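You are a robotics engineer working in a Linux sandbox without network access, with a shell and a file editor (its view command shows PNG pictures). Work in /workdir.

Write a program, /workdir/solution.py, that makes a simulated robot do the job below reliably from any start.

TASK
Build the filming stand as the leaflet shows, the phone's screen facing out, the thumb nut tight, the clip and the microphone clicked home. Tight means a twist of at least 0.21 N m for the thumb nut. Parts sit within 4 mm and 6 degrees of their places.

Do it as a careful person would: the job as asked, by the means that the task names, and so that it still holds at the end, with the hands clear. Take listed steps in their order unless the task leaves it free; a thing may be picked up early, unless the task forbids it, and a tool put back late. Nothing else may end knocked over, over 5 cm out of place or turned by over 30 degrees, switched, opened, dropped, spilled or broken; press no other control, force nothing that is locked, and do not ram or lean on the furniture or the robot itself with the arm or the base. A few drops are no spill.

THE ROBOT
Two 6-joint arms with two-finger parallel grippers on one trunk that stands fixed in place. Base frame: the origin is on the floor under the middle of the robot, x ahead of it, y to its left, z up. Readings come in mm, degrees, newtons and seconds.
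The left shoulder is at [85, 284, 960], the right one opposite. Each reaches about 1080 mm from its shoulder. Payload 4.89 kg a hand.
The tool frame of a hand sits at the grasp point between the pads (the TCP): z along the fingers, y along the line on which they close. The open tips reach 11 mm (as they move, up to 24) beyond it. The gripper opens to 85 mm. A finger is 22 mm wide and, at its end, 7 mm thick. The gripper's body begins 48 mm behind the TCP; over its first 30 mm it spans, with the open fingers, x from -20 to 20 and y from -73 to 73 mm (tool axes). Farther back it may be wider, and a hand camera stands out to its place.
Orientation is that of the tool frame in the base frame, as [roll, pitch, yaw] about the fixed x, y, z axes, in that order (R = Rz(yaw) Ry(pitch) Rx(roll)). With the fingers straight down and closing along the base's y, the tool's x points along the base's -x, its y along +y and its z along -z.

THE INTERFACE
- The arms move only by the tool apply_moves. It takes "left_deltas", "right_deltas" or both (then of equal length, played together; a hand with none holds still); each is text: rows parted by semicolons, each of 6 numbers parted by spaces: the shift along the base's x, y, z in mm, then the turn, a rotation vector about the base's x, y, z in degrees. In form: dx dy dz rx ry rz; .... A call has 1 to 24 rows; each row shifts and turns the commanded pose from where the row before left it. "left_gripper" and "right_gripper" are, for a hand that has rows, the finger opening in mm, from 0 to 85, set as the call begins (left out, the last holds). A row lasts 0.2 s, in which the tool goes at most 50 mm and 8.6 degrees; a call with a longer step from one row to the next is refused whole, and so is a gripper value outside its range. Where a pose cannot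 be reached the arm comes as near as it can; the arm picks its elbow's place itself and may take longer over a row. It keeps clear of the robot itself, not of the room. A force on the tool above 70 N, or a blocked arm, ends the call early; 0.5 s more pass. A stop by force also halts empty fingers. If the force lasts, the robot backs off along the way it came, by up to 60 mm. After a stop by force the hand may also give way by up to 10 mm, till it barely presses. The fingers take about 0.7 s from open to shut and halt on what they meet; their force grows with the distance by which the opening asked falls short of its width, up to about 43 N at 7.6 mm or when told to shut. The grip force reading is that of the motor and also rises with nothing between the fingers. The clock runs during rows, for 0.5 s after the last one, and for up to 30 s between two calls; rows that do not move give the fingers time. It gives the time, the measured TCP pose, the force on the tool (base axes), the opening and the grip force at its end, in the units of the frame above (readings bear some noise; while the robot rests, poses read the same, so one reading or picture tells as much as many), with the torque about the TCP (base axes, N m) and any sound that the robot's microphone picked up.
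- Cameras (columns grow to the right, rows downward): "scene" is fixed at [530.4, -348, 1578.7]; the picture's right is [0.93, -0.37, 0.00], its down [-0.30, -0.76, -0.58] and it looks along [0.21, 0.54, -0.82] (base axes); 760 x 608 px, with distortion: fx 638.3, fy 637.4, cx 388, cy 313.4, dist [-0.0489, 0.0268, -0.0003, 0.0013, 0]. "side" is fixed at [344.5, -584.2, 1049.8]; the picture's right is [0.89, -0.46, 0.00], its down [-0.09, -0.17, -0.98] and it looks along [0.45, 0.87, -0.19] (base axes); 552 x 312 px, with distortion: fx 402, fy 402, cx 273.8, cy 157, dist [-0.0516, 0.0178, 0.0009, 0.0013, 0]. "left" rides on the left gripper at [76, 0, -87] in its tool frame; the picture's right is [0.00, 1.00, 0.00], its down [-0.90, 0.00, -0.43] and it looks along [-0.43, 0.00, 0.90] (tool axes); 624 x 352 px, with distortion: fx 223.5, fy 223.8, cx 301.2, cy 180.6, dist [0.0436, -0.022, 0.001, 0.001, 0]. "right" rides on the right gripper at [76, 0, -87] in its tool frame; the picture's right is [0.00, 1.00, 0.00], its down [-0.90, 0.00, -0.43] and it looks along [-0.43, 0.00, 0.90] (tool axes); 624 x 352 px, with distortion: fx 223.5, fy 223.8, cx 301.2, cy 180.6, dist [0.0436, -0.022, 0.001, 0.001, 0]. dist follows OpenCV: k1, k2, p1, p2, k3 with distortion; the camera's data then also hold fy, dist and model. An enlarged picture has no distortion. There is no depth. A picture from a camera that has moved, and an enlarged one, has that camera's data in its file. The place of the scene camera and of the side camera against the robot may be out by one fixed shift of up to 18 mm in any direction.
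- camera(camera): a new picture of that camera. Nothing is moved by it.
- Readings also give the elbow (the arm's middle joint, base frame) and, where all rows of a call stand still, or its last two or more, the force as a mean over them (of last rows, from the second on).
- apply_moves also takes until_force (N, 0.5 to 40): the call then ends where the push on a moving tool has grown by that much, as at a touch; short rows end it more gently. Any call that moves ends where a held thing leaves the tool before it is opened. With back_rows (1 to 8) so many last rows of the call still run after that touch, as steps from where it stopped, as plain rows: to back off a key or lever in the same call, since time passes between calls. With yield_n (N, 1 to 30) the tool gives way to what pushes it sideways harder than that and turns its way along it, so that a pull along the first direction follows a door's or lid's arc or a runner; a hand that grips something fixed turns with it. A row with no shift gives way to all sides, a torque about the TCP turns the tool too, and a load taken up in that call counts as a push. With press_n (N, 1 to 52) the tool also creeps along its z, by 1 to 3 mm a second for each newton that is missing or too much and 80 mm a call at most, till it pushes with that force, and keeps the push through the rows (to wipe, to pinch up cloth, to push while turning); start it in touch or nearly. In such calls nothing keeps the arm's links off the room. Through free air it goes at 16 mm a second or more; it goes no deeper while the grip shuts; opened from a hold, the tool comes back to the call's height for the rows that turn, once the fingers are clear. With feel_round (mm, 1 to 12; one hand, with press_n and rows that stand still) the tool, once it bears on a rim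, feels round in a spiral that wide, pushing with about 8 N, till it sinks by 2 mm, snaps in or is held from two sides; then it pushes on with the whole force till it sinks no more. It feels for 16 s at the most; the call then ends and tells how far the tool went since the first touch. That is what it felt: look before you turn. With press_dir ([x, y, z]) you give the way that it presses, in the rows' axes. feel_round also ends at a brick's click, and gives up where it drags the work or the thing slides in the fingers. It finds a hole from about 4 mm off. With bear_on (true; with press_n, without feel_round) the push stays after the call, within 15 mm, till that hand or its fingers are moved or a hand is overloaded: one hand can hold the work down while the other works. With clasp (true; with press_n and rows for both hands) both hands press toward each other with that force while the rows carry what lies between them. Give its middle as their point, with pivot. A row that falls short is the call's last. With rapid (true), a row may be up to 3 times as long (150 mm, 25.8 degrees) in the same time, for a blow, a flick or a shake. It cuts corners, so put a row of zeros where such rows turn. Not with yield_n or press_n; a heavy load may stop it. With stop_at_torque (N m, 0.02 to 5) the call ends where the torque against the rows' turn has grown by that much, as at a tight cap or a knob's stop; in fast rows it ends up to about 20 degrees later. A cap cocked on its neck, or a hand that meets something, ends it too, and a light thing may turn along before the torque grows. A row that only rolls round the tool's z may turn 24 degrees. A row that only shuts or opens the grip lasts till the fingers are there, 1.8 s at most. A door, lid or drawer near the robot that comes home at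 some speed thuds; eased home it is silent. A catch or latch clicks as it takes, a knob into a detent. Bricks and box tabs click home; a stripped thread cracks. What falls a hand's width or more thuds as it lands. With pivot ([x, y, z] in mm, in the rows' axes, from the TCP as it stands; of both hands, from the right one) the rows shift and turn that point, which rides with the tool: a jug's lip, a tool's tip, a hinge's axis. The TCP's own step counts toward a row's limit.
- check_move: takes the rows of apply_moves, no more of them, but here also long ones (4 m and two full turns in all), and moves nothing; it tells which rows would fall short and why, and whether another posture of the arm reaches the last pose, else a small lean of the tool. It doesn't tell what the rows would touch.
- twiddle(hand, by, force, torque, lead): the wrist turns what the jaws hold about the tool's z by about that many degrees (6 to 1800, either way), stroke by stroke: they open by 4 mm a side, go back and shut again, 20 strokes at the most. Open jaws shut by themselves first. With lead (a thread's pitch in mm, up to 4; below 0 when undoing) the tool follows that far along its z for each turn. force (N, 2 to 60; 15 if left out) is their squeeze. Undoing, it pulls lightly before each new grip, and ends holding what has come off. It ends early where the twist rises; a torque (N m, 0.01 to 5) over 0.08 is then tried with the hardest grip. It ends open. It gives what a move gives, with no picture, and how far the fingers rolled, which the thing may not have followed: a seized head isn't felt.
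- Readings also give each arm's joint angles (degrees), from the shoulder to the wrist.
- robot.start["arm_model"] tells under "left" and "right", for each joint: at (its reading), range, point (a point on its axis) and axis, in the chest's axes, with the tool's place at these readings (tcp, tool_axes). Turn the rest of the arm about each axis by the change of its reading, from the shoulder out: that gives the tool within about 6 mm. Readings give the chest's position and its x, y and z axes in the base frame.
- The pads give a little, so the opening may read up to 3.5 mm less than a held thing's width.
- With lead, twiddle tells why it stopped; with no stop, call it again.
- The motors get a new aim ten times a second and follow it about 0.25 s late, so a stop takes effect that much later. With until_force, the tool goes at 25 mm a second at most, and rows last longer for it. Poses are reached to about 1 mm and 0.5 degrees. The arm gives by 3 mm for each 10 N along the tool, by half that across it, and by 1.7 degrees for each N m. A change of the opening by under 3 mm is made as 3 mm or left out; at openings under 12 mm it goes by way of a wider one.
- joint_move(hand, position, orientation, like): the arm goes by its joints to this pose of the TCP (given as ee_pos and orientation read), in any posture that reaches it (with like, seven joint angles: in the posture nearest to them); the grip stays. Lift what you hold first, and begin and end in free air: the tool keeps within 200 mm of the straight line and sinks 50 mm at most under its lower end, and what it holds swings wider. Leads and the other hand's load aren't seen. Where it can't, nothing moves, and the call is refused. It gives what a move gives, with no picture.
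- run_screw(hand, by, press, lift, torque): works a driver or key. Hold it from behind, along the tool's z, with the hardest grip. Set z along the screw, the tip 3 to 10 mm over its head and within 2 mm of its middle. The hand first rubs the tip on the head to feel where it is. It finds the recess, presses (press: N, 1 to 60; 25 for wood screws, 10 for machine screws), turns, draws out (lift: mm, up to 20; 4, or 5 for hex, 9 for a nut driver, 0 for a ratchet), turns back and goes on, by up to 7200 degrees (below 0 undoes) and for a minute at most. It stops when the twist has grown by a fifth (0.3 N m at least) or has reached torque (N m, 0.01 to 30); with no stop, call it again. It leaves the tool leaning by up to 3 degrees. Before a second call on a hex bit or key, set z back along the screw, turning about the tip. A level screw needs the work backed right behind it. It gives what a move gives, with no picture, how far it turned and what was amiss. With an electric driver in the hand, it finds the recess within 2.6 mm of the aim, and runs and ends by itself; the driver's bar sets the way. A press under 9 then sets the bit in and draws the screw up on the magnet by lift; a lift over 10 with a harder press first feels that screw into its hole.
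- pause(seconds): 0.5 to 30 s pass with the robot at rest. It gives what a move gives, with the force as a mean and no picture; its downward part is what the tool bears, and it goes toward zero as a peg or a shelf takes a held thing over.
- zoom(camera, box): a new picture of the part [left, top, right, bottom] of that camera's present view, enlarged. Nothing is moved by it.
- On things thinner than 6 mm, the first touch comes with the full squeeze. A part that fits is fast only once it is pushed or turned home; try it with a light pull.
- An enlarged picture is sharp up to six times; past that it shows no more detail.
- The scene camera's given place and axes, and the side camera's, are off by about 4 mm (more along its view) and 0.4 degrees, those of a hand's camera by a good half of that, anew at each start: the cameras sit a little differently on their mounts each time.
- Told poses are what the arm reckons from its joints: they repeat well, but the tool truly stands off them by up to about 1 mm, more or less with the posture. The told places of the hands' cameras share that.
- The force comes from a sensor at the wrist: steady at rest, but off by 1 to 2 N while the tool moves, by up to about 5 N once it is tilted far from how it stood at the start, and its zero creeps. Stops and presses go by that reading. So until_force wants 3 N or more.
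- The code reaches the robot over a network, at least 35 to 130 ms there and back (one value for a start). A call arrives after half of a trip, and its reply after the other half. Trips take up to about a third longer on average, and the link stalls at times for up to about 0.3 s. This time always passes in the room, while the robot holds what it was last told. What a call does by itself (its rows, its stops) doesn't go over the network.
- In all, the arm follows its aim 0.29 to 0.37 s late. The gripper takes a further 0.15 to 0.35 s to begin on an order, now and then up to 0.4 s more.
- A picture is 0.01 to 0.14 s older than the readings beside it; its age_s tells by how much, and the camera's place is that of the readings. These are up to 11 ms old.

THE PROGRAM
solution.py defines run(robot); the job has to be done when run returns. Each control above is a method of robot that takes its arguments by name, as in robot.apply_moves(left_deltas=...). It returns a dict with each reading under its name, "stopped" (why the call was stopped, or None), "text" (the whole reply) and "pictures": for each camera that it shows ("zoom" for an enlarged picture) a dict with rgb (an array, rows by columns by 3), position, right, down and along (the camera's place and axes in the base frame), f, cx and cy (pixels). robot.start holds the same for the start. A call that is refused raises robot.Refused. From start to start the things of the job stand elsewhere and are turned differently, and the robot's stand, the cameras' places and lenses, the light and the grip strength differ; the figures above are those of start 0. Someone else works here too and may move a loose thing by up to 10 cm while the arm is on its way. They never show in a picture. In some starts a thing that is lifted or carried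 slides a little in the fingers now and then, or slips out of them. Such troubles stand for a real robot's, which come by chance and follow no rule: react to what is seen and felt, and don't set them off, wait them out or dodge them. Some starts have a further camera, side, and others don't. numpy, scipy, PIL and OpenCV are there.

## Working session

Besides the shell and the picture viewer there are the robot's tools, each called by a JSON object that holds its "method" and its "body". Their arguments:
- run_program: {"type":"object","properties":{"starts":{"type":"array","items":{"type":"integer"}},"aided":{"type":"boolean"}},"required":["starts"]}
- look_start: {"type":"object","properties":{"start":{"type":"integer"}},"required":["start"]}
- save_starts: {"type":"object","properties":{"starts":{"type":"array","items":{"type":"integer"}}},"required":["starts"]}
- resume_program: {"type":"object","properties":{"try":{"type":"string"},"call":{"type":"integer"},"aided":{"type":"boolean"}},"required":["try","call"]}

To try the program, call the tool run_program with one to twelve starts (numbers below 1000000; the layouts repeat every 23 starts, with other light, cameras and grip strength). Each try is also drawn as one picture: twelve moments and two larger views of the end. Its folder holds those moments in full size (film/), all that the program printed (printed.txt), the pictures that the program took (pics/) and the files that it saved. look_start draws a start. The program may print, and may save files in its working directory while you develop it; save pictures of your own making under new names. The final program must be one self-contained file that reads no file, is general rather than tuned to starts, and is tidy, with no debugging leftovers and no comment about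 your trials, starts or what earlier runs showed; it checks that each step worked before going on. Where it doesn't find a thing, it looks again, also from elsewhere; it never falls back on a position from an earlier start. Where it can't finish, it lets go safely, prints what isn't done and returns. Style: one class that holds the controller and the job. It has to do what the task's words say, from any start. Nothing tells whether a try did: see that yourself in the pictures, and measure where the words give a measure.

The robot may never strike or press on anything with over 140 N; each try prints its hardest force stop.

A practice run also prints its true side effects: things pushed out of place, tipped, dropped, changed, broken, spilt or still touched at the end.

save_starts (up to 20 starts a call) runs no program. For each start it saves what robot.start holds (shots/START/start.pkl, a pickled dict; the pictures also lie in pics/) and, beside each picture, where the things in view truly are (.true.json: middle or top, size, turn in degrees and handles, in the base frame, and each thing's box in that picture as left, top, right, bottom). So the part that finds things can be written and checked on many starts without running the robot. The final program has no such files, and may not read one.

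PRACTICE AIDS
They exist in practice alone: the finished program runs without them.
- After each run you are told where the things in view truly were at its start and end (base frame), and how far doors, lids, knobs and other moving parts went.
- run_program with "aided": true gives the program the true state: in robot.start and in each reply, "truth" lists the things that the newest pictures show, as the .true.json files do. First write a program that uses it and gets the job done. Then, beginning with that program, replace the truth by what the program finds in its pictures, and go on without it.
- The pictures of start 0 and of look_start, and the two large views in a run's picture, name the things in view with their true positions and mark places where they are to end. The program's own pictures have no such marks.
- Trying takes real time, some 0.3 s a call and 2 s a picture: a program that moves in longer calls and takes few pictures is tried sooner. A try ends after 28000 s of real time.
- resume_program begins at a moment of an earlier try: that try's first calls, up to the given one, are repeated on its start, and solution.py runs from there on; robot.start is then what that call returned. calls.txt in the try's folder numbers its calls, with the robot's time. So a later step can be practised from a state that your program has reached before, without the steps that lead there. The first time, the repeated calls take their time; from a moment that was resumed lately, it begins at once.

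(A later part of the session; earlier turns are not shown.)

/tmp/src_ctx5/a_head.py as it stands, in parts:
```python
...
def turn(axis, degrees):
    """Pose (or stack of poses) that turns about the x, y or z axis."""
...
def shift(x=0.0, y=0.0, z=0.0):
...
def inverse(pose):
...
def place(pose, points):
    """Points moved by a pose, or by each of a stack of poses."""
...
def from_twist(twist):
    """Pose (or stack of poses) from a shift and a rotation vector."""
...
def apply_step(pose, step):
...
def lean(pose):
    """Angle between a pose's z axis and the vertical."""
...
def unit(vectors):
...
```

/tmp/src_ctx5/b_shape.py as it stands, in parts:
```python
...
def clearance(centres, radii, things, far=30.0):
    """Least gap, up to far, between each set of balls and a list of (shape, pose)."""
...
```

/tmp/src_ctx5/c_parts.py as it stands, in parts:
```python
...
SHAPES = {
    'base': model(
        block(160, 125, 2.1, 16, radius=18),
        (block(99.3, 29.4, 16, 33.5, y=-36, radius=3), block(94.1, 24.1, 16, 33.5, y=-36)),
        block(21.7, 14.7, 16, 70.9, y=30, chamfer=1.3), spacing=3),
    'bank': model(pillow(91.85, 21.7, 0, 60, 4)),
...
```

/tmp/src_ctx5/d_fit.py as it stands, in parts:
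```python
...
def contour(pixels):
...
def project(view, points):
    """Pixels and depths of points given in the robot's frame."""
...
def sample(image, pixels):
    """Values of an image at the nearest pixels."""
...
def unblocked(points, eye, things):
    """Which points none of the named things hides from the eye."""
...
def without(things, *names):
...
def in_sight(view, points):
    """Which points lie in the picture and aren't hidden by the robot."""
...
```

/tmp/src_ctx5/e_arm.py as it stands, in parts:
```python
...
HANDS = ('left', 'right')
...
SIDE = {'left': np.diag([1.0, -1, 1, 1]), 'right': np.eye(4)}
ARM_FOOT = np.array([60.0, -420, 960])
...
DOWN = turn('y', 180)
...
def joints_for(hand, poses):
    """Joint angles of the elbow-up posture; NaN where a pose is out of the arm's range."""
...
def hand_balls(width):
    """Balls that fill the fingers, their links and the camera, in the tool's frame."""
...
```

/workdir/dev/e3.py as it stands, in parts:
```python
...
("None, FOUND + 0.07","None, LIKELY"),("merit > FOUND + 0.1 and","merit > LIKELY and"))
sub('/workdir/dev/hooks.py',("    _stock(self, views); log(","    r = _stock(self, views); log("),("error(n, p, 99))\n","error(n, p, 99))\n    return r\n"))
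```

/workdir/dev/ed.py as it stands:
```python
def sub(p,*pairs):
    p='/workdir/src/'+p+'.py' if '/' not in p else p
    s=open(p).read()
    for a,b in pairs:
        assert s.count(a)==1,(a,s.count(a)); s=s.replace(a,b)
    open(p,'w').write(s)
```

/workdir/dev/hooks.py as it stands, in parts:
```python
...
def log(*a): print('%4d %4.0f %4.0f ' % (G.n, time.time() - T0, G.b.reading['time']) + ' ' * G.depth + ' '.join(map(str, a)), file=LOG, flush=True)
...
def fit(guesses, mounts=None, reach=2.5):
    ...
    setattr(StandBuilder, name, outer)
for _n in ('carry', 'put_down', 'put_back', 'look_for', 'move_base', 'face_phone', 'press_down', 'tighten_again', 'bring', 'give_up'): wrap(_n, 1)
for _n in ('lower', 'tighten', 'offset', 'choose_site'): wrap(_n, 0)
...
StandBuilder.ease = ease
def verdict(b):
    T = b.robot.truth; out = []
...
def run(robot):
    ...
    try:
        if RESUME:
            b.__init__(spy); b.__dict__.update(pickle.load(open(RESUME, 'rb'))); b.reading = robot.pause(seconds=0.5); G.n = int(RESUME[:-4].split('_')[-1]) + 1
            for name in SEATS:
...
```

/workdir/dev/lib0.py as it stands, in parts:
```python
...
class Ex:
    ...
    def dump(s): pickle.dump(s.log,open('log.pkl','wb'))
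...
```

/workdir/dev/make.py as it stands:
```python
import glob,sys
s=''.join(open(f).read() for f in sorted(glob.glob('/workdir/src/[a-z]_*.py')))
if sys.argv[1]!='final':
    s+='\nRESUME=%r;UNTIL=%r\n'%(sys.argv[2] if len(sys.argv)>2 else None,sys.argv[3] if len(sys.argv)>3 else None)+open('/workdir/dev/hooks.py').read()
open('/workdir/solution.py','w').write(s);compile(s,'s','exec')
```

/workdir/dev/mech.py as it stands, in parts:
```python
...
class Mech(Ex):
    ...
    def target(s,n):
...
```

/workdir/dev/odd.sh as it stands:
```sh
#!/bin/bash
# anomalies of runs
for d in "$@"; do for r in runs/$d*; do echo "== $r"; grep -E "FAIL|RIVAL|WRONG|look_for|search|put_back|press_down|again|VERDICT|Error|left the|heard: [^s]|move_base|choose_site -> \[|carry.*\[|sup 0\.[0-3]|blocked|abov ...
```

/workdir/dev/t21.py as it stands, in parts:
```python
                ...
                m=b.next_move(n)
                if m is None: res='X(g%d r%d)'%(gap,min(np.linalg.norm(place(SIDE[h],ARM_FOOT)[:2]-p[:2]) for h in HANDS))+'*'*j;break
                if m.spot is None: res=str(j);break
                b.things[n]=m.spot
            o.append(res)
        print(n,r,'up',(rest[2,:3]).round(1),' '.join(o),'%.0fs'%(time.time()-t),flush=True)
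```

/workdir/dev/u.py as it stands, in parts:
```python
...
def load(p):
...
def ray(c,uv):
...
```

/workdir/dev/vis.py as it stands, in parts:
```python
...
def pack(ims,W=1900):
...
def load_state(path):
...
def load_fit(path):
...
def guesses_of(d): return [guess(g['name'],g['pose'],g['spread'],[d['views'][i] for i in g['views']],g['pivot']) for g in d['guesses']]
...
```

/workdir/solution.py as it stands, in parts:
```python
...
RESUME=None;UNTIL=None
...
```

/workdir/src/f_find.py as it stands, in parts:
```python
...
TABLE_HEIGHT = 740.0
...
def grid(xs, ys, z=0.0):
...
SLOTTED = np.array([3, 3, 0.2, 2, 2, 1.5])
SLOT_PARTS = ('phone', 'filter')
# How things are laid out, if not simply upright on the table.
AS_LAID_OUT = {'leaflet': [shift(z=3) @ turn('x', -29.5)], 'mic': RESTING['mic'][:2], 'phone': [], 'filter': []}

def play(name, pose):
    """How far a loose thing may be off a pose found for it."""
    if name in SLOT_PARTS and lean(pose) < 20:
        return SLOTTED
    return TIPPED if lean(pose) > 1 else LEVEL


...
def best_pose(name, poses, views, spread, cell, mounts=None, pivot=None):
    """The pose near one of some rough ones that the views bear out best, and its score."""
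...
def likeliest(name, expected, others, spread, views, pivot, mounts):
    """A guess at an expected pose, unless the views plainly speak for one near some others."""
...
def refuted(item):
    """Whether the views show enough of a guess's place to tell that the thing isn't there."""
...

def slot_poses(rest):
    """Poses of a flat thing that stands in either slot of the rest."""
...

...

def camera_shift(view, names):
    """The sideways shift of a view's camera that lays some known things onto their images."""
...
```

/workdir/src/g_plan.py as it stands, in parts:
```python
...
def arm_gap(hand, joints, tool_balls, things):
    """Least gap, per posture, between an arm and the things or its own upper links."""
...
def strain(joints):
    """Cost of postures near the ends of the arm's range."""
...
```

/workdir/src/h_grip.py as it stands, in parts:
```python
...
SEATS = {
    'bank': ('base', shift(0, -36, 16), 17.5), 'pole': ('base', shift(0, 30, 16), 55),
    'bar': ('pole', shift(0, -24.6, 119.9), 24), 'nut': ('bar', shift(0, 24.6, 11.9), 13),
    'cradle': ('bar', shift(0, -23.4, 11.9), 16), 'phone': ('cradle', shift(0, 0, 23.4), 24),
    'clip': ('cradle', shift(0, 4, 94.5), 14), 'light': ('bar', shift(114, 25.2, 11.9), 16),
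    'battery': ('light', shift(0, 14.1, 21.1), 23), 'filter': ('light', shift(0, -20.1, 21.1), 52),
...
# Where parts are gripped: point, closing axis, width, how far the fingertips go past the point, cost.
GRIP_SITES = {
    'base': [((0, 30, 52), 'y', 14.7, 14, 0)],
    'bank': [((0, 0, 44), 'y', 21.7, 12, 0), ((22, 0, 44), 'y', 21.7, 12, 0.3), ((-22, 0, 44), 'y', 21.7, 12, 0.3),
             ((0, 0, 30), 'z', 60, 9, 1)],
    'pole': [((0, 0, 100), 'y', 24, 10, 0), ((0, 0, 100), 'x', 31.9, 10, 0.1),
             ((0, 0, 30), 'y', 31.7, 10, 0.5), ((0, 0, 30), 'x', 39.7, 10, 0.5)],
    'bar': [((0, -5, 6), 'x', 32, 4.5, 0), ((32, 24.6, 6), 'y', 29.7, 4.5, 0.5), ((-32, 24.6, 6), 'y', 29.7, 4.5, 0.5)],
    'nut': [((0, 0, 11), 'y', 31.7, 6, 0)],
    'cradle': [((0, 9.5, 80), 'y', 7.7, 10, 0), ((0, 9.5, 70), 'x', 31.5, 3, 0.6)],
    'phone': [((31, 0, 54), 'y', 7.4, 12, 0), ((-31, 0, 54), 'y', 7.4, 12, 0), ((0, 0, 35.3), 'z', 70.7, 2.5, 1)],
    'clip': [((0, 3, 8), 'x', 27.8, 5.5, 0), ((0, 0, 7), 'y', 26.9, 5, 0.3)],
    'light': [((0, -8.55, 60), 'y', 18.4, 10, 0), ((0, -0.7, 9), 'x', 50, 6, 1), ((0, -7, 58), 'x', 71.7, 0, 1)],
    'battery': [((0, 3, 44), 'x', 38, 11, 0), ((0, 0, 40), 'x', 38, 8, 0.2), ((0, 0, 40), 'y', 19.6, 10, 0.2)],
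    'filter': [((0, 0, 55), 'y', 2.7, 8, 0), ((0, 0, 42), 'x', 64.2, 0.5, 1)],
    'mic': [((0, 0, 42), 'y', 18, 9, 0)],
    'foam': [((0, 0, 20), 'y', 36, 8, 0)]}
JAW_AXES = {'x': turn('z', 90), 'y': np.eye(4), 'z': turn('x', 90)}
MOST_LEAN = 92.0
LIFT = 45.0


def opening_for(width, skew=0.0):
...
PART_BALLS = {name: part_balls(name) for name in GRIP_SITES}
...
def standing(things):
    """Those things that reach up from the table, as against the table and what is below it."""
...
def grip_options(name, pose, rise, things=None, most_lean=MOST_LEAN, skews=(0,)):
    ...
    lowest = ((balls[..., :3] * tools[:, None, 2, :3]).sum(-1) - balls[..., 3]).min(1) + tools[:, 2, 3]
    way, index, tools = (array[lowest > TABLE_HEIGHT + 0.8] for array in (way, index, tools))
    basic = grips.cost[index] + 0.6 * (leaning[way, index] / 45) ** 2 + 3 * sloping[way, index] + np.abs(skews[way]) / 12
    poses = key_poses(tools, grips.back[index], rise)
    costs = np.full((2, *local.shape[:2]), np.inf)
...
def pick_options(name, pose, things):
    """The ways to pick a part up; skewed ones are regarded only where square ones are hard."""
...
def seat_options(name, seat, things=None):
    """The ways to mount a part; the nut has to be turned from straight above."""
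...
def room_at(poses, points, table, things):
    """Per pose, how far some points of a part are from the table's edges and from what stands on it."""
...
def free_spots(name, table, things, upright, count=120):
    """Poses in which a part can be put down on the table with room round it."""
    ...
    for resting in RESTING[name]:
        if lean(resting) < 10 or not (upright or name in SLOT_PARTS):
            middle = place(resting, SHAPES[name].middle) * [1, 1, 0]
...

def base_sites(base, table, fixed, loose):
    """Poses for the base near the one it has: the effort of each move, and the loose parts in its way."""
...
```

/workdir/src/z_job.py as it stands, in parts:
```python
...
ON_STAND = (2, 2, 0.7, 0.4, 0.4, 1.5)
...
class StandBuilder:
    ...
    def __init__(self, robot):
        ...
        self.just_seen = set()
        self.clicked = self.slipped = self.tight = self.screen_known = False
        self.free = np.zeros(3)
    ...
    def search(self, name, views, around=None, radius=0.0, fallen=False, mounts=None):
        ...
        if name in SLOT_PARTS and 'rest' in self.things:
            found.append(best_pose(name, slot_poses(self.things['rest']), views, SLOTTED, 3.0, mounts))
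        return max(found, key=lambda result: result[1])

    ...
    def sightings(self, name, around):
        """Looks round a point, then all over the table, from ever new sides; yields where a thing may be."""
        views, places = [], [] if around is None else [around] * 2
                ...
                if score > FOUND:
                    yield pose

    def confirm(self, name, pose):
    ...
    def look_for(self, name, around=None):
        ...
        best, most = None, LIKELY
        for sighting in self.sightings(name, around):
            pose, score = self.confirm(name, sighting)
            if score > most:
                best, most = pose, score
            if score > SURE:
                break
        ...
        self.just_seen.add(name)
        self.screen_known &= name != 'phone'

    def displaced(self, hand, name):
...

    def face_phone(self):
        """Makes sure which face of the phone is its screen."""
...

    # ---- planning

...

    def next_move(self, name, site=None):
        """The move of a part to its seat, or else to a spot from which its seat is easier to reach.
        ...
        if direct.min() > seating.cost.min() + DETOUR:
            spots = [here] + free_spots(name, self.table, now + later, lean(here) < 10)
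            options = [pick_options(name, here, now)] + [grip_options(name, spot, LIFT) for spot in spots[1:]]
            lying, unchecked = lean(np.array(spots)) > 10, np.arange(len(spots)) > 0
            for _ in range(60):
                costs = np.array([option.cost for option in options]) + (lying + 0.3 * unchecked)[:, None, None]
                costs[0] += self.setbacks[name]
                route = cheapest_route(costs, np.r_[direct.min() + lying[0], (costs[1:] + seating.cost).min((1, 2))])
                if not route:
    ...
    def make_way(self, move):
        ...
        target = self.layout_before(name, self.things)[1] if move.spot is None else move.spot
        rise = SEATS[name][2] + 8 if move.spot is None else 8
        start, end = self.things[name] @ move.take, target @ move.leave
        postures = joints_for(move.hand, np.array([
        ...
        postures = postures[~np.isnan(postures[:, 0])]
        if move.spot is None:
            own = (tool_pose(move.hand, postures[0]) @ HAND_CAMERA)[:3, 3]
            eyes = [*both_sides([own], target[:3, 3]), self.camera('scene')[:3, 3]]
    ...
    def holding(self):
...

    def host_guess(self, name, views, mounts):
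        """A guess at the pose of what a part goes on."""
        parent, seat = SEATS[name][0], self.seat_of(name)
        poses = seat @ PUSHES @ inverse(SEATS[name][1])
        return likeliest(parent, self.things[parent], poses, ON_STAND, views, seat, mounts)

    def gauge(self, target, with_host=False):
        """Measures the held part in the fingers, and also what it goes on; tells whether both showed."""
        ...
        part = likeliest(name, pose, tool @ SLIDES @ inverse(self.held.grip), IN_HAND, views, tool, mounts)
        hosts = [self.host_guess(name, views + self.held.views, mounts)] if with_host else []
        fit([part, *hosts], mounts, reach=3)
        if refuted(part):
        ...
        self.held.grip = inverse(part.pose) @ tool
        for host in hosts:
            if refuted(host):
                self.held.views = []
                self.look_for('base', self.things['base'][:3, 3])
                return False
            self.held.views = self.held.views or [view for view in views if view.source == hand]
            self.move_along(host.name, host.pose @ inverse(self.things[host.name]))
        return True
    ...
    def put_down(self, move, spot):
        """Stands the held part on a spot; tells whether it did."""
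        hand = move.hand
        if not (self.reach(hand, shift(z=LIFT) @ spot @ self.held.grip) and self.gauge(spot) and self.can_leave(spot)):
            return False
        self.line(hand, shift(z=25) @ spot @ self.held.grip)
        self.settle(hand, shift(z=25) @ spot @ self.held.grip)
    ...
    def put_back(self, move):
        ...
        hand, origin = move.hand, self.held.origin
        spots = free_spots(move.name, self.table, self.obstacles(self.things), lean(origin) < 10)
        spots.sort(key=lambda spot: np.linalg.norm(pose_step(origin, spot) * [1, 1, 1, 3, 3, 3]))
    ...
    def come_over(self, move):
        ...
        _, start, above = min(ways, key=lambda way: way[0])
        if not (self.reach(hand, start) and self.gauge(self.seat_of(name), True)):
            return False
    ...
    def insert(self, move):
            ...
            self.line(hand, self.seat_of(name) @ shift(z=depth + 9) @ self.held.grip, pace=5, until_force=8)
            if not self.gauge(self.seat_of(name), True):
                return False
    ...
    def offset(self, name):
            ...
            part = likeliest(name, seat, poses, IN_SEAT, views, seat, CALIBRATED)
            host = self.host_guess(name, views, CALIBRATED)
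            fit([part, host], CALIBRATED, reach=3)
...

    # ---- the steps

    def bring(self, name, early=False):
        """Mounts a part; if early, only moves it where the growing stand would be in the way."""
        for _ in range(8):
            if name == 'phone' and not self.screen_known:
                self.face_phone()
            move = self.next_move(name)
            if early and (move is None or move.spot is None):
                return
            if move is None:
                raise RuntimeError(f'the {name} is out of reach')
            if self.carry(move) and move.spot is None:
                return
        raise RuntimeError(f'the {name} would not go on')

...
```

View /workdir/dev/o.png

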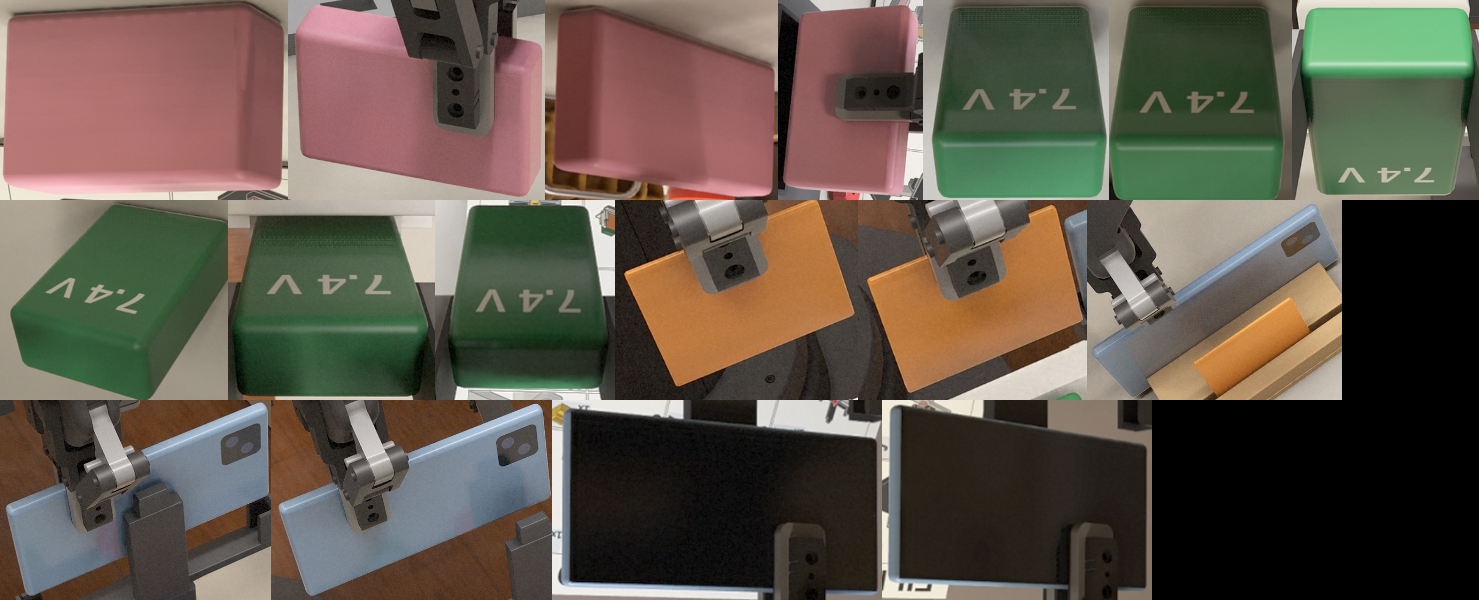

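```bash
cd /workdir/dev; export OMP_NUM_THREADS=1; cat > t23.py <<'EOF'
from vis import *
import re
for f in sorted(glob.glob('/workdir/runs/0*/state_bank_*.pkl'))[-14:]:
    b=load_state(f[14:]);print(f[14:26],[(inverse(b.things['rest'])@b.things[n])[:2,3].round(1).tolist() for n in SLOT_PARTS],end='; ')
ims=[]
for n,y,W,H in (('phone',3.7,73.5,70.7),('battery',9.8,19,55.7),('battery',-9.8,19,55.7)):
    acc=[]
    for run in ['021_start9','021_start8','021_start5','021_start10']:
        for l in open(f'/workdir/runs/{run}/log.txt'):
            m=re.search(r'fit(\d+) '+n+' ',l)
            if m:
                d=load_fit(f'/workdir/runs/{run}/fit{int(m[1]):03d}.pkl');G=guesses_of(d);e=fit(G,d['mounts'],3);g=[g for g in G if g.name==n][0]
                for v in g.views:
                    v.camera=v.camera@e[v.source]
                    P=place(g.pose,grid(np.arange(-W,W,.25),np.arange(H,0,-.25),y)[...,[0,2,1]].reshape(-1,3));ray=unit(place(inverse(g.pose),v.camera[:3,3]))
                    if ray[1]*np.sign(y)>0.5 and in_sight(v,P).mean()>0.75: acc.append(sample(v.rgb,project(v,P)[0]).reshape(len(np.arange(H,0,-.25)),-1,3))
    ims.append((255*(np.median(acc,0)/255)**.7).astype(np.uint8));print(n,len(acc))
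cv2.imwrite('o.png',pack(ims)[...,::-1])
EOF
python t23.py
```

```text
019_start1/s [[-0.2, 19.6], [0.3, -20.1]]; 019_start2/s [[-0.2, 19.5], [0.1, -20.9]]; 019_start3/s [[-0.0, -19.7], [-0.4, 21.7]]; 020_start11/ [[-0.2, -20.2], [-0.6, 20.7]]; 020_start3/s [[0.1, -19.8], [-0.5, 21.9]]; 020_start4/s [[0.0, 19.9], [-0.1, -20.1]]; 020_start5/s [[0.1, -20.1], [-0.0, 19.8]]; 020_start9/s [[-0.1, -19.6], [0.5, 22.0]]; 021_start10/ [[-0.2, -19.5], [0.4, 20.0]]; 021_start4/s [[-0.0, -20.8], [-9.3, 22.0]]; 021_start5/s [[0.2, -20.1], [0.0, 19.9]]; 021_start6/s [[-0.0, -19.9], [-0.0, 21.0]]; 021_start8/s [[0.1, -19.6], [-0.3, 20.0]]; 021_start9/s [[-0.2, -19.6], [0.3, 21.3]]; phone 6
battery 12
battery 21
```

View /workdir/dev/o.png

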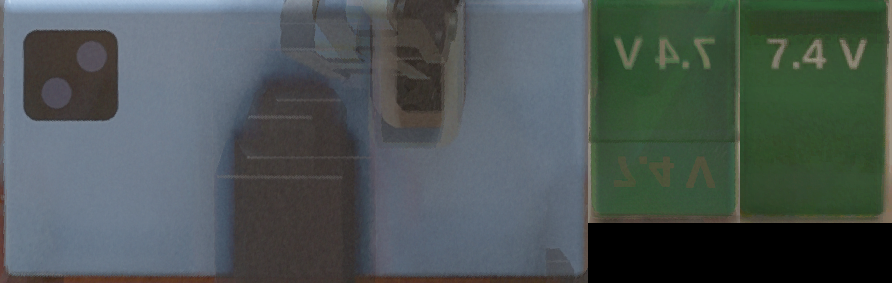

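```bash
cd /workdir/dev; export OMP_NUM_THREADS=1; cat >> ed.py <<'EOF'
def swap(p,start,end,new):
    p='/workdir/src/'+p+'.py';s=open(p).read()
    i=s.index(start);j=s.index(end,i);open(p,'w').write(s[:i]+new+s[j:])
EOF
cat > e5.py <<'EOF'
from ed import sub,swap
# ---- finding
swap('f_find','def slot_poses(','def camera_shift(','''def slot_poses(name, rest, alongs, acrosses, tips, on_end):
    """Poses of a flat part that stands in the rest; the phone may also stand on end."""
    rolls = (0, 90, -90) if on_end and name == 'phone' else (0,)
    along, across, tipped, facing, roll = np.array(list(product(alongs, acrosses, tips, (0, 180), rolls)), float).T
    middle, half = SHAPES[name].middle, SHAPES[name].half
    return (rest @ shift(along, across, 6) @ turn('x', tipped) @ turn('z', facing)
            @ shift(z=np.where(roll, half[0], half[2])) @ turn('y', roll) @ shift(*-middle))


def flipped(name, pose, axis):
    """A pose turned by half a turn about an axis through the part's middle."""
    middle = shift(*SHAPES[name].middle)
    return pose @ middle @ turn(axis, 180) @ inverse(middle)


def face_colours(name, pose, view, xs, zs):
    """How squarely a view faces a part's front (below 0: its back), and the colours of a grid on that face."""
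    eye = view.camera[:3, 3]
    facing = -unit(place(inverse(pose), eye) - SHAPES[name].middle)[1]
    points = place(pose, grid(xs, zs, -SHAPES[name].half[1] * np.sign(facing)).reshape(-1, 3)[:, [0, 2, 1]])
    seen = in_sight(view, points) & unblocked(points, eye, without(view.things, name))
    if abs(facing) < 0.35 or seen.mean() < 0.3:
        return 0.0, np.ones((1, 3))
    return facing * seen.mean(), sample(view.tone, project(view, points[seen])[0]) / view.white


def screen_votes(pose, view):
    """From 1, where a view plainly shows the phone's screen to be in front, to -1 for its blue back."""
    facing, colours = face_colours('phone', pose, view, np.linspace(-66, 66, 12), np.linspace(30, 63, 5))
    return facing * np.clip(1 - np.percentile(colours[:, 2] - colours[:, 0], 80) / 0.03, -1, 1)


def top_votes(name, pose, view):
    """From 1, where a view plainly shows a part's mark at the end where it belongs, to -1 for the other end."""
    (facing, here), (other, there) = (face_colours(name, end, view, *MARKS[name])
                                      for end in (pose, flipped(name, pose, 'y')))
    if name == 'phone' and facing > 0:
        return 0.0
    here, there = (np.ptp(np.percentile(np.log(colours[:, 0] + 0.05), (10, 90))) for colours in (here, there))
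    return min(abs(facing), abs(other)) * np.clip((here - there) / 0.25, -1, 1)


''')
sub('f_find',
("SLOT_PARTS = ('phone', 'filter')\n","""# The parts that stand in the rest, and how far from its middle their slots are.
SLOTS = {'phone': -20.0, 'filter': 19.5}
# Where (x, z) the phone's back has its lenses and the battery's faces have their print.
MARKS = {'phone': (np.linspace(-64, -26, 14), np.linspace(43, 61, 7)),
         'battery': (np.linspace(-13, 13, 27), np.linspace(38, 46, 9))}
"""),
("""    if name in SLOT_PARTS and lean(pose) < 20:
        return SLOTTED
""","""    if slotted(name, pose):
        return SLOTTED
"""),
("def play(name, pose):","def slotted(name, pose):\n    return name in SLOTS and abs(pose[2, 1]) < 0.35\n\n\ndef play(name, pose):"))
# ---- grips
swap('h_grip',"GRIP_SITES = {","JAW_AXES",'''GRIP_SITES = {
    'base': [((0, 30, 52), 'y', 14.7, 14, 0)],
    'bank': [((0, 0, 44), 'y', 21.7, 12, 0), ((22, 0, 44), 'y', 21.7, 12, 0.3), ((-22, 0, 44), 'y', 21.7, 12, 0.3),
             ((0, 0, 30), 'z', 60, 9, 1), ((28, 0, 30), 'z', 60, 7, 1.5), ((-28, 0, 30), 'z', 60, 7, 1.5)],
    'pole': [((0, 0, 100), 'y', 24, 10, 0), ((0, 0, 100), 'x', 31.9, 10, 0.1),
             ((0, 0, 30), 'y', 31.7, 10, 0.5), ((0, 0, 30), 'x', 39.7, 10, 0.5)],
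    'bar': [((0, -5, 6), 'x', 32, 4.5, 0), ((32, 24.6, 6), 'y', 29.7, 4.5, 0.5), ((-32, 24.6, 6), 'y', 29.7, 4.5, 0.5),
            ((60, 24.6, 6), 'z', 11.9, 9, 2), ((-60, 24.6, 6), 'z', 11.9, 9, 2)],
    'nut': [((0, 0, 11), 'y', 31.7, 6, 0), ((0, 0, 8.5), 'z', 17, 6, 1)],
    'cradle': [((0, 9.5, 80), 'y', 7.7, 10, 0), ((0, 9.5, 70), 'x', 31.5, 3, 0.6), ((0, 0, 9), 'x', 40, 6, 1.5),
               ((42, 0, 20), 'y', 16.8, 6, 1.5), ((-42, 0, 20), 'y', 16.8, 6, 1.5)],
    'phone': [((31, 0, 54), 'y', 7.4, 12, 0), ((-31, 0, 54), 'y', 7.4, 12, 0), ((0, 0, 35.3), 'z', 70.7, 3.2, 1)],
    'clip': [((0, 3, 8), 'x', 27.8, 5.5, 0), ((0, 0, 7), 'y', 26.9, 5, 0.3), ((0, 5.5, 7.8), 'z', 15.6, 5, 1)],
    'light': [((0, -8.55, 60), 'y', 18.4, 10, 0), ((0, -0.7, 9), 'x', 50, 6, 1), ((0, -7, 58), 'x', 71.7, 0, 1),
              ((0, -0.7, 8), 'y', 44, 6, 1.5)],
    'battery': [((0, 3, 44), 'x', 38, 11, 0), ((0, 0, 40), 'x', 38, 8, 0.2), ((0, 0, 40), 'y', 19.6, 10, 0.2),
                ((0, 0, 16), 'x', 38, 8, 1), ((0, 0, 27.8), 'z', 55.7, 7, 1)],
    'filter': [((0, 0, 55), 'y', 2.7, 8, 0), ((0, 0, 42), 'x', 64.2, 1.3, 1)],
    'mic': [((0, 0, 42), 'y', 18, 9, 0), ((0, 0, 25), 'y', 18, 9, 1)],
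    'foam': [((0, 0, 20), 'y', 36, 8, 0)]}
''')
sub('h_grip',
("lowest > TABLE_HEIGHT + 0.8","lowest > TABLE_HEIGHT - 0.3"),
("""    basic = grips.cost[index] + 0.6 * (leaning[way, index] / 45) ** 2 + 3 * sloping[way, index] + np.abs(skews[way]) / 12
""","""    basic = grips.cost[index] + 0.6 * (leaning[way, index] / 45) ** 2 + 3 * sloping[way, index] + (skews[way] / 12) ** 2
"""),
("if lean(resting) < 10 or not (upright or name in SLOT_PARTS):","if lean(resting) < 10 or not upright:"),
("def base_sites(",'''def shove_ways(name, pose, table, things):
    """Shifts that take a part over the table to where it has more room or is nearer to an arm; best first."""
    around, length = np.array(list(product(range(0, 360, 15), (50, 90, 140)))).T
    ways = turn('z', around)[:, :3, 0] * length[:, None]
    tracks = shift(*(np.linspace(0, 1, 8)[:, None, None] * ways).T) @ pose
    room = room_at(tracks.reshape(-1, 4, 4), PART_BALLS[name][:, :3], table, things).reshape(len(ways), -1)
    ends = place(tracks[:, -1], SHAPES[name].middle[None])
    far = np.linalg.norm((ends - [place(SIDE[hand], ARM_FOOT) for hand in HANDS])[..., :2], axis=-1).min(1)
    costs = (far - 750).clip(0) / 50 - room[:, -1] / 10 - room.mean(1) / 20 + length / 100
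    return [ways[i] for i in np.argsort(costs) if room[i].min() > min(room[i, 0], 8) - 1]


def plan_shove(name, pose, way, things):
    """The hand, and its poses over the start, at the start and at the end, that push a part by a shift; or None."""
    shape, balls, plans = SHAPES[name], hand_balls(SHOVE_OPENING), []
    heights, middle = place(pose, shape.corners)[:, 2], place(pose, shape.middle)
    for hand, leaning, roll in product(HANDS, (0, 20, 35, 50), range(0, 360, 90)):
        outward = unit(np.cross(middle - place(SIDE[hand], ARM_FOOT), (0, 0, 1)))
        tool = (from_twist(np.r_[0, 0, 0, leaning * outward])
                @ turn('z', np.degrees(np.arctan2(way[1], way[0])) + roll) @ DOWN)
        tips = place(tool, balls[:, :3])
        lowest = (tips[:, 2] - balls[:, 3]).min()
        origin = np.r_[middle[:2] - place(tool, (0, 0, 20))[:2], heights.min() + min(4, np.ptp(heights) / 6) - lowest]
        backs = origin - np.arange(0, 200, 3)[:, None] * unit(way)
        touching = np.flatnonzero(clearance(backs[:, None] + tips, balls[:, 3], [(shape, pose)]) < 6)
        if len(touching):
            start = shift(*backs[touching[-1]]) @ tool
            poses = [start @ shift(z=-70), start, shift(*way) @ start]
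            joints = joints_for(hand, np.array([*poses, start @ shift(z=-35), shift(*way / 2) @ start]))
            if np.isfinite(joints).all() and arm_gap(hand, joints, balls, standing(things)).min() > 2:
                plans.append((strain(joints).max() + leaning / 25 + (roll % 180) / 90, hand, poses))
    return min(plans, key=lambda plan: plan[0])[1:] if plans else None


def base_sites('''),
("LIFT = 45.0\n","LIFT = 45.0\nSHOVE_OPENING = 14.0\n"))
# ---- job
swap('z_job','    def face_phone(','    # ---- planning','''    def orient(self, name, either_end):
        """Makes sure which face of the phone is its screen and, if in doubt, which end of a part is its top."""
        pose, views = self.things[name], []
        middle, (width, _, height) = place(pose, SHAPES[name].middle), SHAPES[name].half
        face = place(pose, grid(np.linspace(-width, width, 4), np.linspace(0, 2 * height, 3)).reshape(-1, 3)[:, [0, 2, 1]])
        eyes = [middle + pose[:3, :3] @ (turn('y', angle)[:3, 0] * 300) for angle in range(0, 360, 30)]
        hands = self.nearest_hands(middle)
        for hand in hands[0], *hands, *hands:
            if self.go_and_watch(hand, face, (250, 330, 430), (25, 35, 45, 65), eyes):
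                views += self.close_views(face, [hand])
                eyes.append(self.camera(hand)[:3, 3])
            front = sum(screen_votes(self.things[name], view) for view in views) if name == 'phone' else 1.0
            pose = self.things[name] if front >= 0 else flipped(name, self.things[name], 'z')
            top = sum(top_votes(name, pose, view) for view in views) if either_end else 1.0
            if abs(front) > 0.45 and (abs(top) > 0.45 or (name == 'phone' and pose[2, 1] < -0.8)):
                break
        self.things[name] = pose if top >= 0 else flipped(name, pose, 'y')
        if abs(top) > 0.2:
            self.unoriented.discard(name)

''')
sub('z_job',
("self.clicked = self.slipped = self.tight = self.screen_known = False","self.unoriented = set()\n        self.clicked = self.slipped = self.tight = False"),
("        self.screen_known &= name != 'phone'\n","        self.unoriented |= {name} & MARKS.keys()\n"),
("""            if name == 'phone' and not self.screen_known:
                self.face_phone()
            move = self.next_move(name)
            if early and (move is None or move.spot is None):
                return
            if move is None:
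                raise RuntimeError(f'the {name} is out of reach')
            if self.carry(move) and move.spot is None:
                return
""","""            if name in self.unoriented:
                self.orient(name, True)
            move = self.next_move(name)
            if early and (move is None or move.spot is None):
                return
            if move is None:
                self.shove(name)
            elif self.carry(move) and move.spot is None:
                return
"""),
("        for _ in range(8):\n            if name in self.unor","        for _ in range(12):\n            if name in self.unor"),
("        self.face_phone()\n","""        if (inverse(self.things['rest']) @ self.things['phone'])[1, 3] * SLOTS['phone'] < 0:
            self.things['rest'] = self.things['rest'] @ turn('z', 180)
        self.unoriented.clear()
        self.orient('phone', False)
"""),
("""            found.append(best_pose(name, slot_poses(self.things['rest']), views, SLOTTED, 3.0, mounts))
""","""            poses = slot_poses(name, self.things['rest'], range(-45, 46, 3), (-20, 20), (-3, 0, 3), fallen)
            found.append(best_pose(name, poses, views, SLOTTED, 3.0, mounts))
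"""),
("""            spots = [here] + free_spots(name, self.table, now + later, lean(here) < 10)
""","""            spots = [here] + self.spots_for(name, now + later, lean(here) < 10)
"""),
("""            lying, unchecked = lean(np.array(spots)) > 10, np.arange(len(spots)) > 0
""","""            awkward, unchecked = (lean(np.array(spots)) > 10) + 2.0 * (name in SLOTS), np.arange(len(spots)) > 0
"""),
("(lying + 0.3 * unchecked)","(awkward + 0.3 * unchecked)"),("direct.min() + lying[0]","direct.min() + awkward[0]"),
("    def next_move(self, name, site=None):",'''    def spots_for(self, name, things, upright):
        """Where a part can be put down among some things."""
        spots = free_spots(name, self.table, things, upright)
        if name in SLOTS:
            spots += list(slot_poses(name, self.things['rest'], (0, -20, 20), [SLOTS[name]], [0], not upright))
        return spots

    def next_move(self, name, site=None):'''),
("spots = free_spots(move.name, self.table, self.obstacles(self.things), lean(origin) < 10)","spots = self.spots_for(move.name, self.obstacles(self.things), lean(origin) < 10)"),
("""        rise = SEATS[name][2] + 8 if move.spot is None else 8
""","""        rise = SEATS[name][2] + 8 if move.spot is None else LIFT
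"""),
("""        if move.spot is None:
            own =""","""        if move.spot is None or slotted(name, target):
            own ="""),
('''    def host_guess(self, name, views, mounts):
        """A guess at the pose of what a part goes on."""
        parent, seat = SEATS[name][0], self.seat_of(name)
        poses = seat @ PUSHES @ inverse(SEATS[name][1])
        return likeliest(parent, self.things[parent], poses, ON_STAND, views, seat, mounts)
''','''    def host_guess(self, host, seat, views, mounts):
        """A guess at the pose of a thing on which a part has its seat."""
        seat = shift(*seat[:3, 3])
        poses = seat @ PUSHES @ inverse(seat) @ self.things[host]
        return likeliest(host, self.things[host], poses, ON_STAND, views, seat, mounts)
'''),
("def gauge(self, target, with_host=False):","def gauge(self, target, host=None):"),
("        hosts = [self.host_guess(name, views + self.held.views, mounts)] if with_host else []\n","        hosts = [self.host_guess(host, target, views + self.held.views, mounts)] if host else []\n"),
("""        for host in hosts:
            if refuted(host):
                self.held.views = []
                self.look_for('base', self.things['base'][:3, 3])
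                return False
""","""        for found in hosts:
            if refuted(found):
                self.held.views = []
                self.look_for('rest' if host == 'rest' else 'base', target[:3, 3])
                return False
"""),
("self.move_along(host.name, host.pose @ inverse(self.things[host.name]))","self.move_along(host, found.pose @ inverse(self.things[host]))"),
("self.reach(hand, start) and self.gauge(self.seat_of(name), True)","self.reach(hand, start) and self.gauge(self.seat_of(name), SEATS[name][0])"),
("if not self.gauge(self.seat_of(name), True):","if not self.gauge(self.seat_of(name), parent):"),
("host = self.host_guess(name, views, CALIBRATED)","host = self.host_guess(SEATS[name][0], seat, views, CALIBRATED)"),
("""        hand = move.hand
        if not (self.reach(hand, shift(z=LIFT) @ spot @ self.held.grip) and self.gauge(spot) and self.can_leave(spot)):
            return False
""","""        hand, rest = move.hand, self.things['rest']
        if not self.reach(hand, shift(z=LIFT) @ spot @ self.held.grip):
            return False
        if not (self.gauge(spot, 'rest' if slotted(move.name, spot) else None) and self.can_leave(spot)):
            return False
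        spot = self.things['rest'] @ inverse(rest) @ spot
"""),
("    # ---- the steps\n",'''    def shove(self, name):
        """Pushes a part that can't be gripped where it is over the table, with the fingertips."""
        pose, things = self.things[name], self.obstacles(without(self.things, name))
        plans = (plan_shove(name, pose, way, things) for way in shove_ways(name, pose, self.table, things))
        for hand, (over, start, end) in islice(filter(None, plans), 3):
            self.grip(hand, SHOVE_OPENING)
            if self.reach(hand, over):
                if not self.line(hand, start, pace=5, until_force=8):
                    self.line(hand, end, pace=5, until_force=15)
                moved = shift(*self.tool(hand)[:2, 3] - start[:2, 3]) @ pose
                self.line(hand, shift(*0.1 * (start - end)[:2, 3]) @ self.tool(hand))
                self.line(hand, shift(z=70) @ self.tool(hand))
                self.look_for(name, moved[:3, 3])
                return
        raise RuntimeError(f'the {name} is out of reach')

    # ---- the steps
'''),
("""            if score > most:
                best, most = pose, score
""","""            score = max(score, (score + first) / 2)
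            if score > most:
                best, most = pose, score
"""),
("for sighting in self.sightings(name, around):","for sighting, first in self.sightings(name, around):"),
("                    yield pose\n","                    yield pose, score\n"),
("yields where a thing may be.","yields a thing's poses and scores."),
)
import glob,re
for f in glob.glob('/workdir/src/*.py')+['/workdir/dev/t9.py']:
    s=open(f).read();open(f,'w').write(s.replace('SLOT_PARTS','SLOTS'))
sub('/workdir/dev/hooks.py',("'face_phone'","'orient', 'shove'"))
sub('/workdir/dev/t21.py',("""                if m is None: res=""","""                if m is None:
                    room=b.obstacles(without(b.things,n));w=next((w for w in shove_ways(n,b.things[n],b.table,room) if plan_shove(n,b.things[n],w,room)),None)
                    if w is not None: b.things[n]=shift(*w)@b.things[n];sh+='s';continue
                    res="""),("res='L'","res='L';sh=''"),("o.append(res)","o.append(res+sh)"))
EOF
python e5.py; (timeout 570 python t21.py 6 phone bank pole nut cradle > /tmp/a.txt 2>&1 &  timeout 570 python t21.py 6 filter clip light battery mic > /tmp/b.txt 2>&1; wait); cat /tmp/a.txt /tmp/b.txt | grep -E "X|s .*s$|L|Err|File|phone|filter"
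```

```text
phone 0 up [-0.  1.  0.] X(g11 r744) 1 X(g4 r1022) 1 2s 1 6s
phone 1 up [-0. -1.  0.] 2 2 1 X(g4 r826) X(g24 r967) 2 19s
bank 3 up [-0.  0. -1.] 2s 1 1 2 1 1 40s
nut 2 up [-1.  0.  0.] 1 2 1 2 X(g12 r952) 1 71s
cradle 2 up [-0. -1.  0.] 0 2 X(g1 r853) 1 2 X(g2 r978) 32s
cradle 4 up [-0.   1.  -0.2] 1 5ss 2 1 2 5sss 96s
cradle 5 up [ 0.7 -0.1 -0.8] 1 1 1 1 2 X(g13 r951) 120s
cradle 6 up [-0.7 -0.1 -0.8] 1 1 1 1 X(g40 r1077) 1 139s
filter 0 up [-0.  1.  0.] 2 3s 1 1 1 1 10s
clip 0 up [0. 0. 1.] 0 0 0 X(g16 r947) 0 0 5s
clip 1 up [1. 0. 0.] 1 1 1 X(g2 r857) 1 1 22s
clip 5 up [-0.  0. -1.] X(g40 r832) 1 1 1 1 1 77s
light 1 up [0.8 0.  0.6] 0 1 1 1 0 X(g19 r936) 21s
battery 0 up [0. 0. 1.] 0 X(g4 r926) 0 1 0 0 7s
battery 2 up [-0.  1.  0.] 1 1 0 0 0 X(g40 r920) 45s
battery 3 up [-0.  0. -1.] 2 X(g31 r975) 1 1 1 2 67s
mic 1 up [-1.   0.  -0.1] 0 X(g40 r884) 0 0 0 0 15s
```

```bash
cd /workdir/dev; export OMP_NUM_THREADS=1; python - <<'EOF'
from ed import sub
sub('/workdir/dev/t21.py',("            o.append(res+sh)","            o.append(res+sh)\n            if res[0]=='X': pickle.dump((b,n),open(f'/tmp/X_{n}_{r}_{k}.pkl','wb'))"))
EOF
cat > t24.py <<'EOF'
from vis import *
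ims=[]
for f in sorted(glob.glob('/tmp/X_*.pkl'))[:12]:
    b,n=pickle.load(open(f,'rb'));P=b.things[n];room=b.obstacles(without(b.things,n));W=shove_ways(n,P,b.table,room)
    later,seat=b.layout_before(n,b.things)
    print(f[7:-4],P[:2,3].round(),'ways',len(W),'pick',pick_options(n,P,room).cost.min().round(1),'seat',seat_options(n,seat,later).cost.min().round(1))
    im=np.full((300,300,3),255,np.uint8);c=place(P,SHAPES[n].middle)
    def px(p): return np.stack([150-(p[...,1]-c[1])*.6,150-(p[...,0]-c[0])*.6],-1)
    for k,p in b.things.items():
        for s,_ in SHAPES[k].bodies: cv2.polylines(im,[contour(px(place(p,s.corners)))],True,(0,0,255) if k==n else (0,0,0) if place(p,s.corners)[:,2].min()<800 else (255,150,0))
    for s in b.clutter:
        for q in px(place(b.table,s.boxes[:,:3])): cv2.circle(im,tuple(q.astype(int)),3,(0,180,0))
    cv2.polylines(im,[contour(px(place(b.table,SHAPES['table'].corners)))],True,(120,120,120));cv2.putText(im,f[7:-4],(2,12),0,.45,(0,0,0));ims.append(im)
cv2.imwrite('o.png',pack(ims,1200))
EOF
rm -f /tmp/X_*; (timeout 570 python t21.py 6 phone > /tmp/a.txt 2>&1 &  timeout 570 python t21.py 6 filter clip light battery > /tmp/b.txt 2>&1; wait); python t24.py
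```

```text
battery_0_1 [904.  37.] ways 37 pick inf seat 1.3
battery_2_5 [927. -89.] ways 44 pick inf seat 1.4
battery_3_1 [947. -14.] ways 27 pick inf seat 1.4
clip_0_3 [916. -12.] ways 45 pick inf seat 1.1
clip_1_3 [852. -80.] ways 22 pick inf seat 1.1
clip_5_0 [ 775. -847.] ways 55 pick inf seat 0.9
light_1_5 [942.  89.] ways 11 pick inf seat 0.5
phone_0_0 [722.  52.] ways 0 pick inf seat 1.2
phone_0_2 [1000.  -36.] ways 7 pick inf seat 1.3
phone_1_3 [ 810. -163.] ways 12 pick inf seat 1.3
phone_1_4 [978.  22.] ways 33 pick inf seat 1.2
```

View /workdir/dev/o.png

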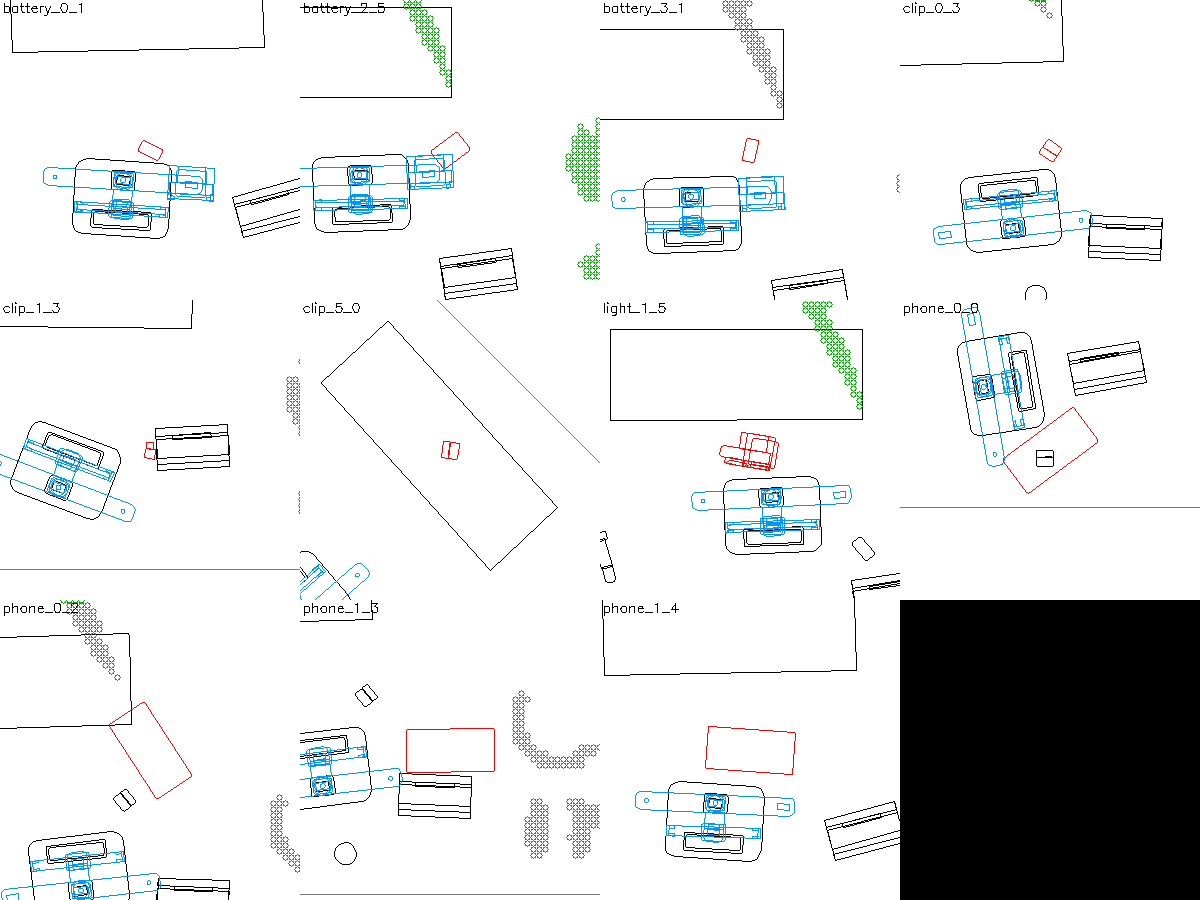

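```bash
cd /workdir/dev; export OMP_NUM_THREADS=1; cat > e6.py <<'EOF'
from ed import sub,swap
sub('h_grip',
("""    for hand, leaning, roll in product(HANDS, (0, 20, 35, 50), range(0, 360, 90)):
        outward = unit(np.cross(middle - place(SIDE[hand], ARM_FOOT), (0, 0, 1)))
        tool = (from_twist(np.r_[0, 0, 0, leaning * outward])
                @ turn('z', np.degrees(np.arctan2(way[1], way[0])) + roll) @ DOWN)
""","""    slants = [(0, 0), *product((15, 30, 45, 60), (0, -40, 40))]
    for hand, (leaning, aside), roll in product(HANDS, slants, range(0, 360, 90)):
        axis = place(turn('z', aside), unit(np.cross(middle - place(SIDE[hand], ARM_FOOT), (0, 0, 1))))
        tool = from_twist(np.r_[0, 0, 0, leaning * axis]) @ turn('z', np.degrees(np.arctan2(*way[1::-1])) + roll) @ DOWN
"""),
("            poses = [start @ shift(z=-70), start, shift(*way) @ start]\n            joints = joints_for(hand, np.array([*poses, start @ shift(z=-35), shift(*way / 2) @ start]))\n",
 "            poses = [start @ shift(z=-60), start, shift(*way) @ start]\n            joints = joints_for(hand, np.array([*poses, start @ shift(z=-30), shift(*way / 2) @ start]))\n"),
("""        backs = origin - np.arange(0, 200, 3)[:, None] * unit(way)
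""","""        if np.isnan(joints_for(hand, shift(*origin) @ tool)[0]):
            continue
        backs = origin - np.arange(0, 200, 3)[:, None] * unit(way)
"""))
sub('z_job',("                self.line(hand, shift(z=70) @ self.tool(hand))\n","                self.line(hand, self.tool(hand) @ shift(z=-60))\n"))
EOF
python e6.py; cat > t25.py <<'EOF'
from vis import *
for f in sorted(glob.glob('/tmp/X_*.pkl')):
    b,n=pickle.load(open(f,'rb'));room=b.obstacles(without(b.things,n));t=time.time();o=[]
    for j in range(4):
        if np.isfinite(pick_options(n,b.things[n],room).cost.min()): o.append('PICK');break
        w=next((w for w in shove_ways(n,b.things[n],b.table,room) if plan_shove(n,b.things[n],w,room)),None)
        if w is None: o.append('none');break
        o.append(w[:2].round());b.things[n]=shift(*w)@b.things[n]
    print(f[7:-4],*o,'%.0fs'%(time.time()-t))
EOF
python t25.py
```

```text
battery_0_1 none 9s
battery_2_5 [-90.   0.] PICK 3s
battery_3_1 none 5s
clip_0_3 [-45. -78.] PICK 1s
clip_1_3 [43. 25.] PICK 4s
clip_5_0 none 8s
light_1_5 none 2s
phone_0_0 none 0s
phone_0_2 none 0s
phone_1_3 [13. 48.] none 5s
phone_1_4 [ 0. 50.] none 10s
```

```bash
cd /workdir/dev; python - <<'EOF'
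from ed import sub
sub('/workdir/dev/hooks.py',("def verdict(b):","""_pick = StandBuilder.pick_up
def pick_up(self, move):
    ok = _pick(self, move); G.dropped = getattr(G, 'dropped', set())
    if ok and move.name in G.drops and move.name not in G.dropped and self.holding():
        G.dropped.add(move.name); rng = np.random.default_rng(G.n); T = self.tool(move.hand)
        way = unit((place(SIDE[move.hand], ARM_FOOT) - T[:3, 3]) * [1, 1, 0]) * 30 + [0, 0, 80]
        self.line(move.hand, shift(*way) @ T); self.line(move.hand, apply_step(self.tool(move.hand), np.r_[0, 0, 0, rng.normal(0, 9, 3)]))
        self.rows(move.hand, np.tile(np.r_[rng.normal(0, 8, 2), 10, 0, 0, 0], (3, 1)), **{move.hand + '_gripper': min(85.0, move.width + 14)})
        self.grip(move.hand, SOFT_GRIPS.get(move.name, 0)); self.slipped = True; log('INJECTED DROP', move.name)
    return ok
StandBuilder.pick_up = pick_up
_bring = StandBuilder.bring
def bring(self, name, early=False):
    if not G.drops: return _bring(self, name, **({'early': True} if early else {}))
    if SEATS[name][0] not in ('base', *self.mounted) and not early: return
    try: _bring(self, name, **({'early': True} if early else {}))
    except RuntimeError as e: log('Error gave up', e); G.depth = 0
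StandBuilder.bring = bring
def verdict(b):"""),
("    try:\n        if RESUME:","    key = int(abs(robot.start['right_ee_pos'][0]) * 10 + abs(robot.start['left_ee_pos'][1]) * 10 + robot.start['pictures']['scene']['f'] * 10)\n    G.drops = DROPS[key % len(DROPS)] if DROPS else (); b.reading = robot.start; log('drops', G.drops)\n    try:\n        if RESUME:"))
sub('/workdir/dev/make.py',("+open('/workdir/dev/hooks.py').read()","+'DROPS=%s\\n'%os.environ.get('DROPS','()')+open('/workdir/dev/hooks.py').read()"),("import glob,sys","import glob,sys,os"))
sub('/workdir/dev/odd.sh',("FAIL|RIVAL|","FAIL (carry|gauge|secure|insert|locate|pick)|INJECT|shove|"))
EOF
cd ..; DROPS="[('bank','nut','phone','battery','filter','foam'),('cradle','phone','clip','light','filter','mic')]" python dev/make.py dev
```

```text
(no output)
```

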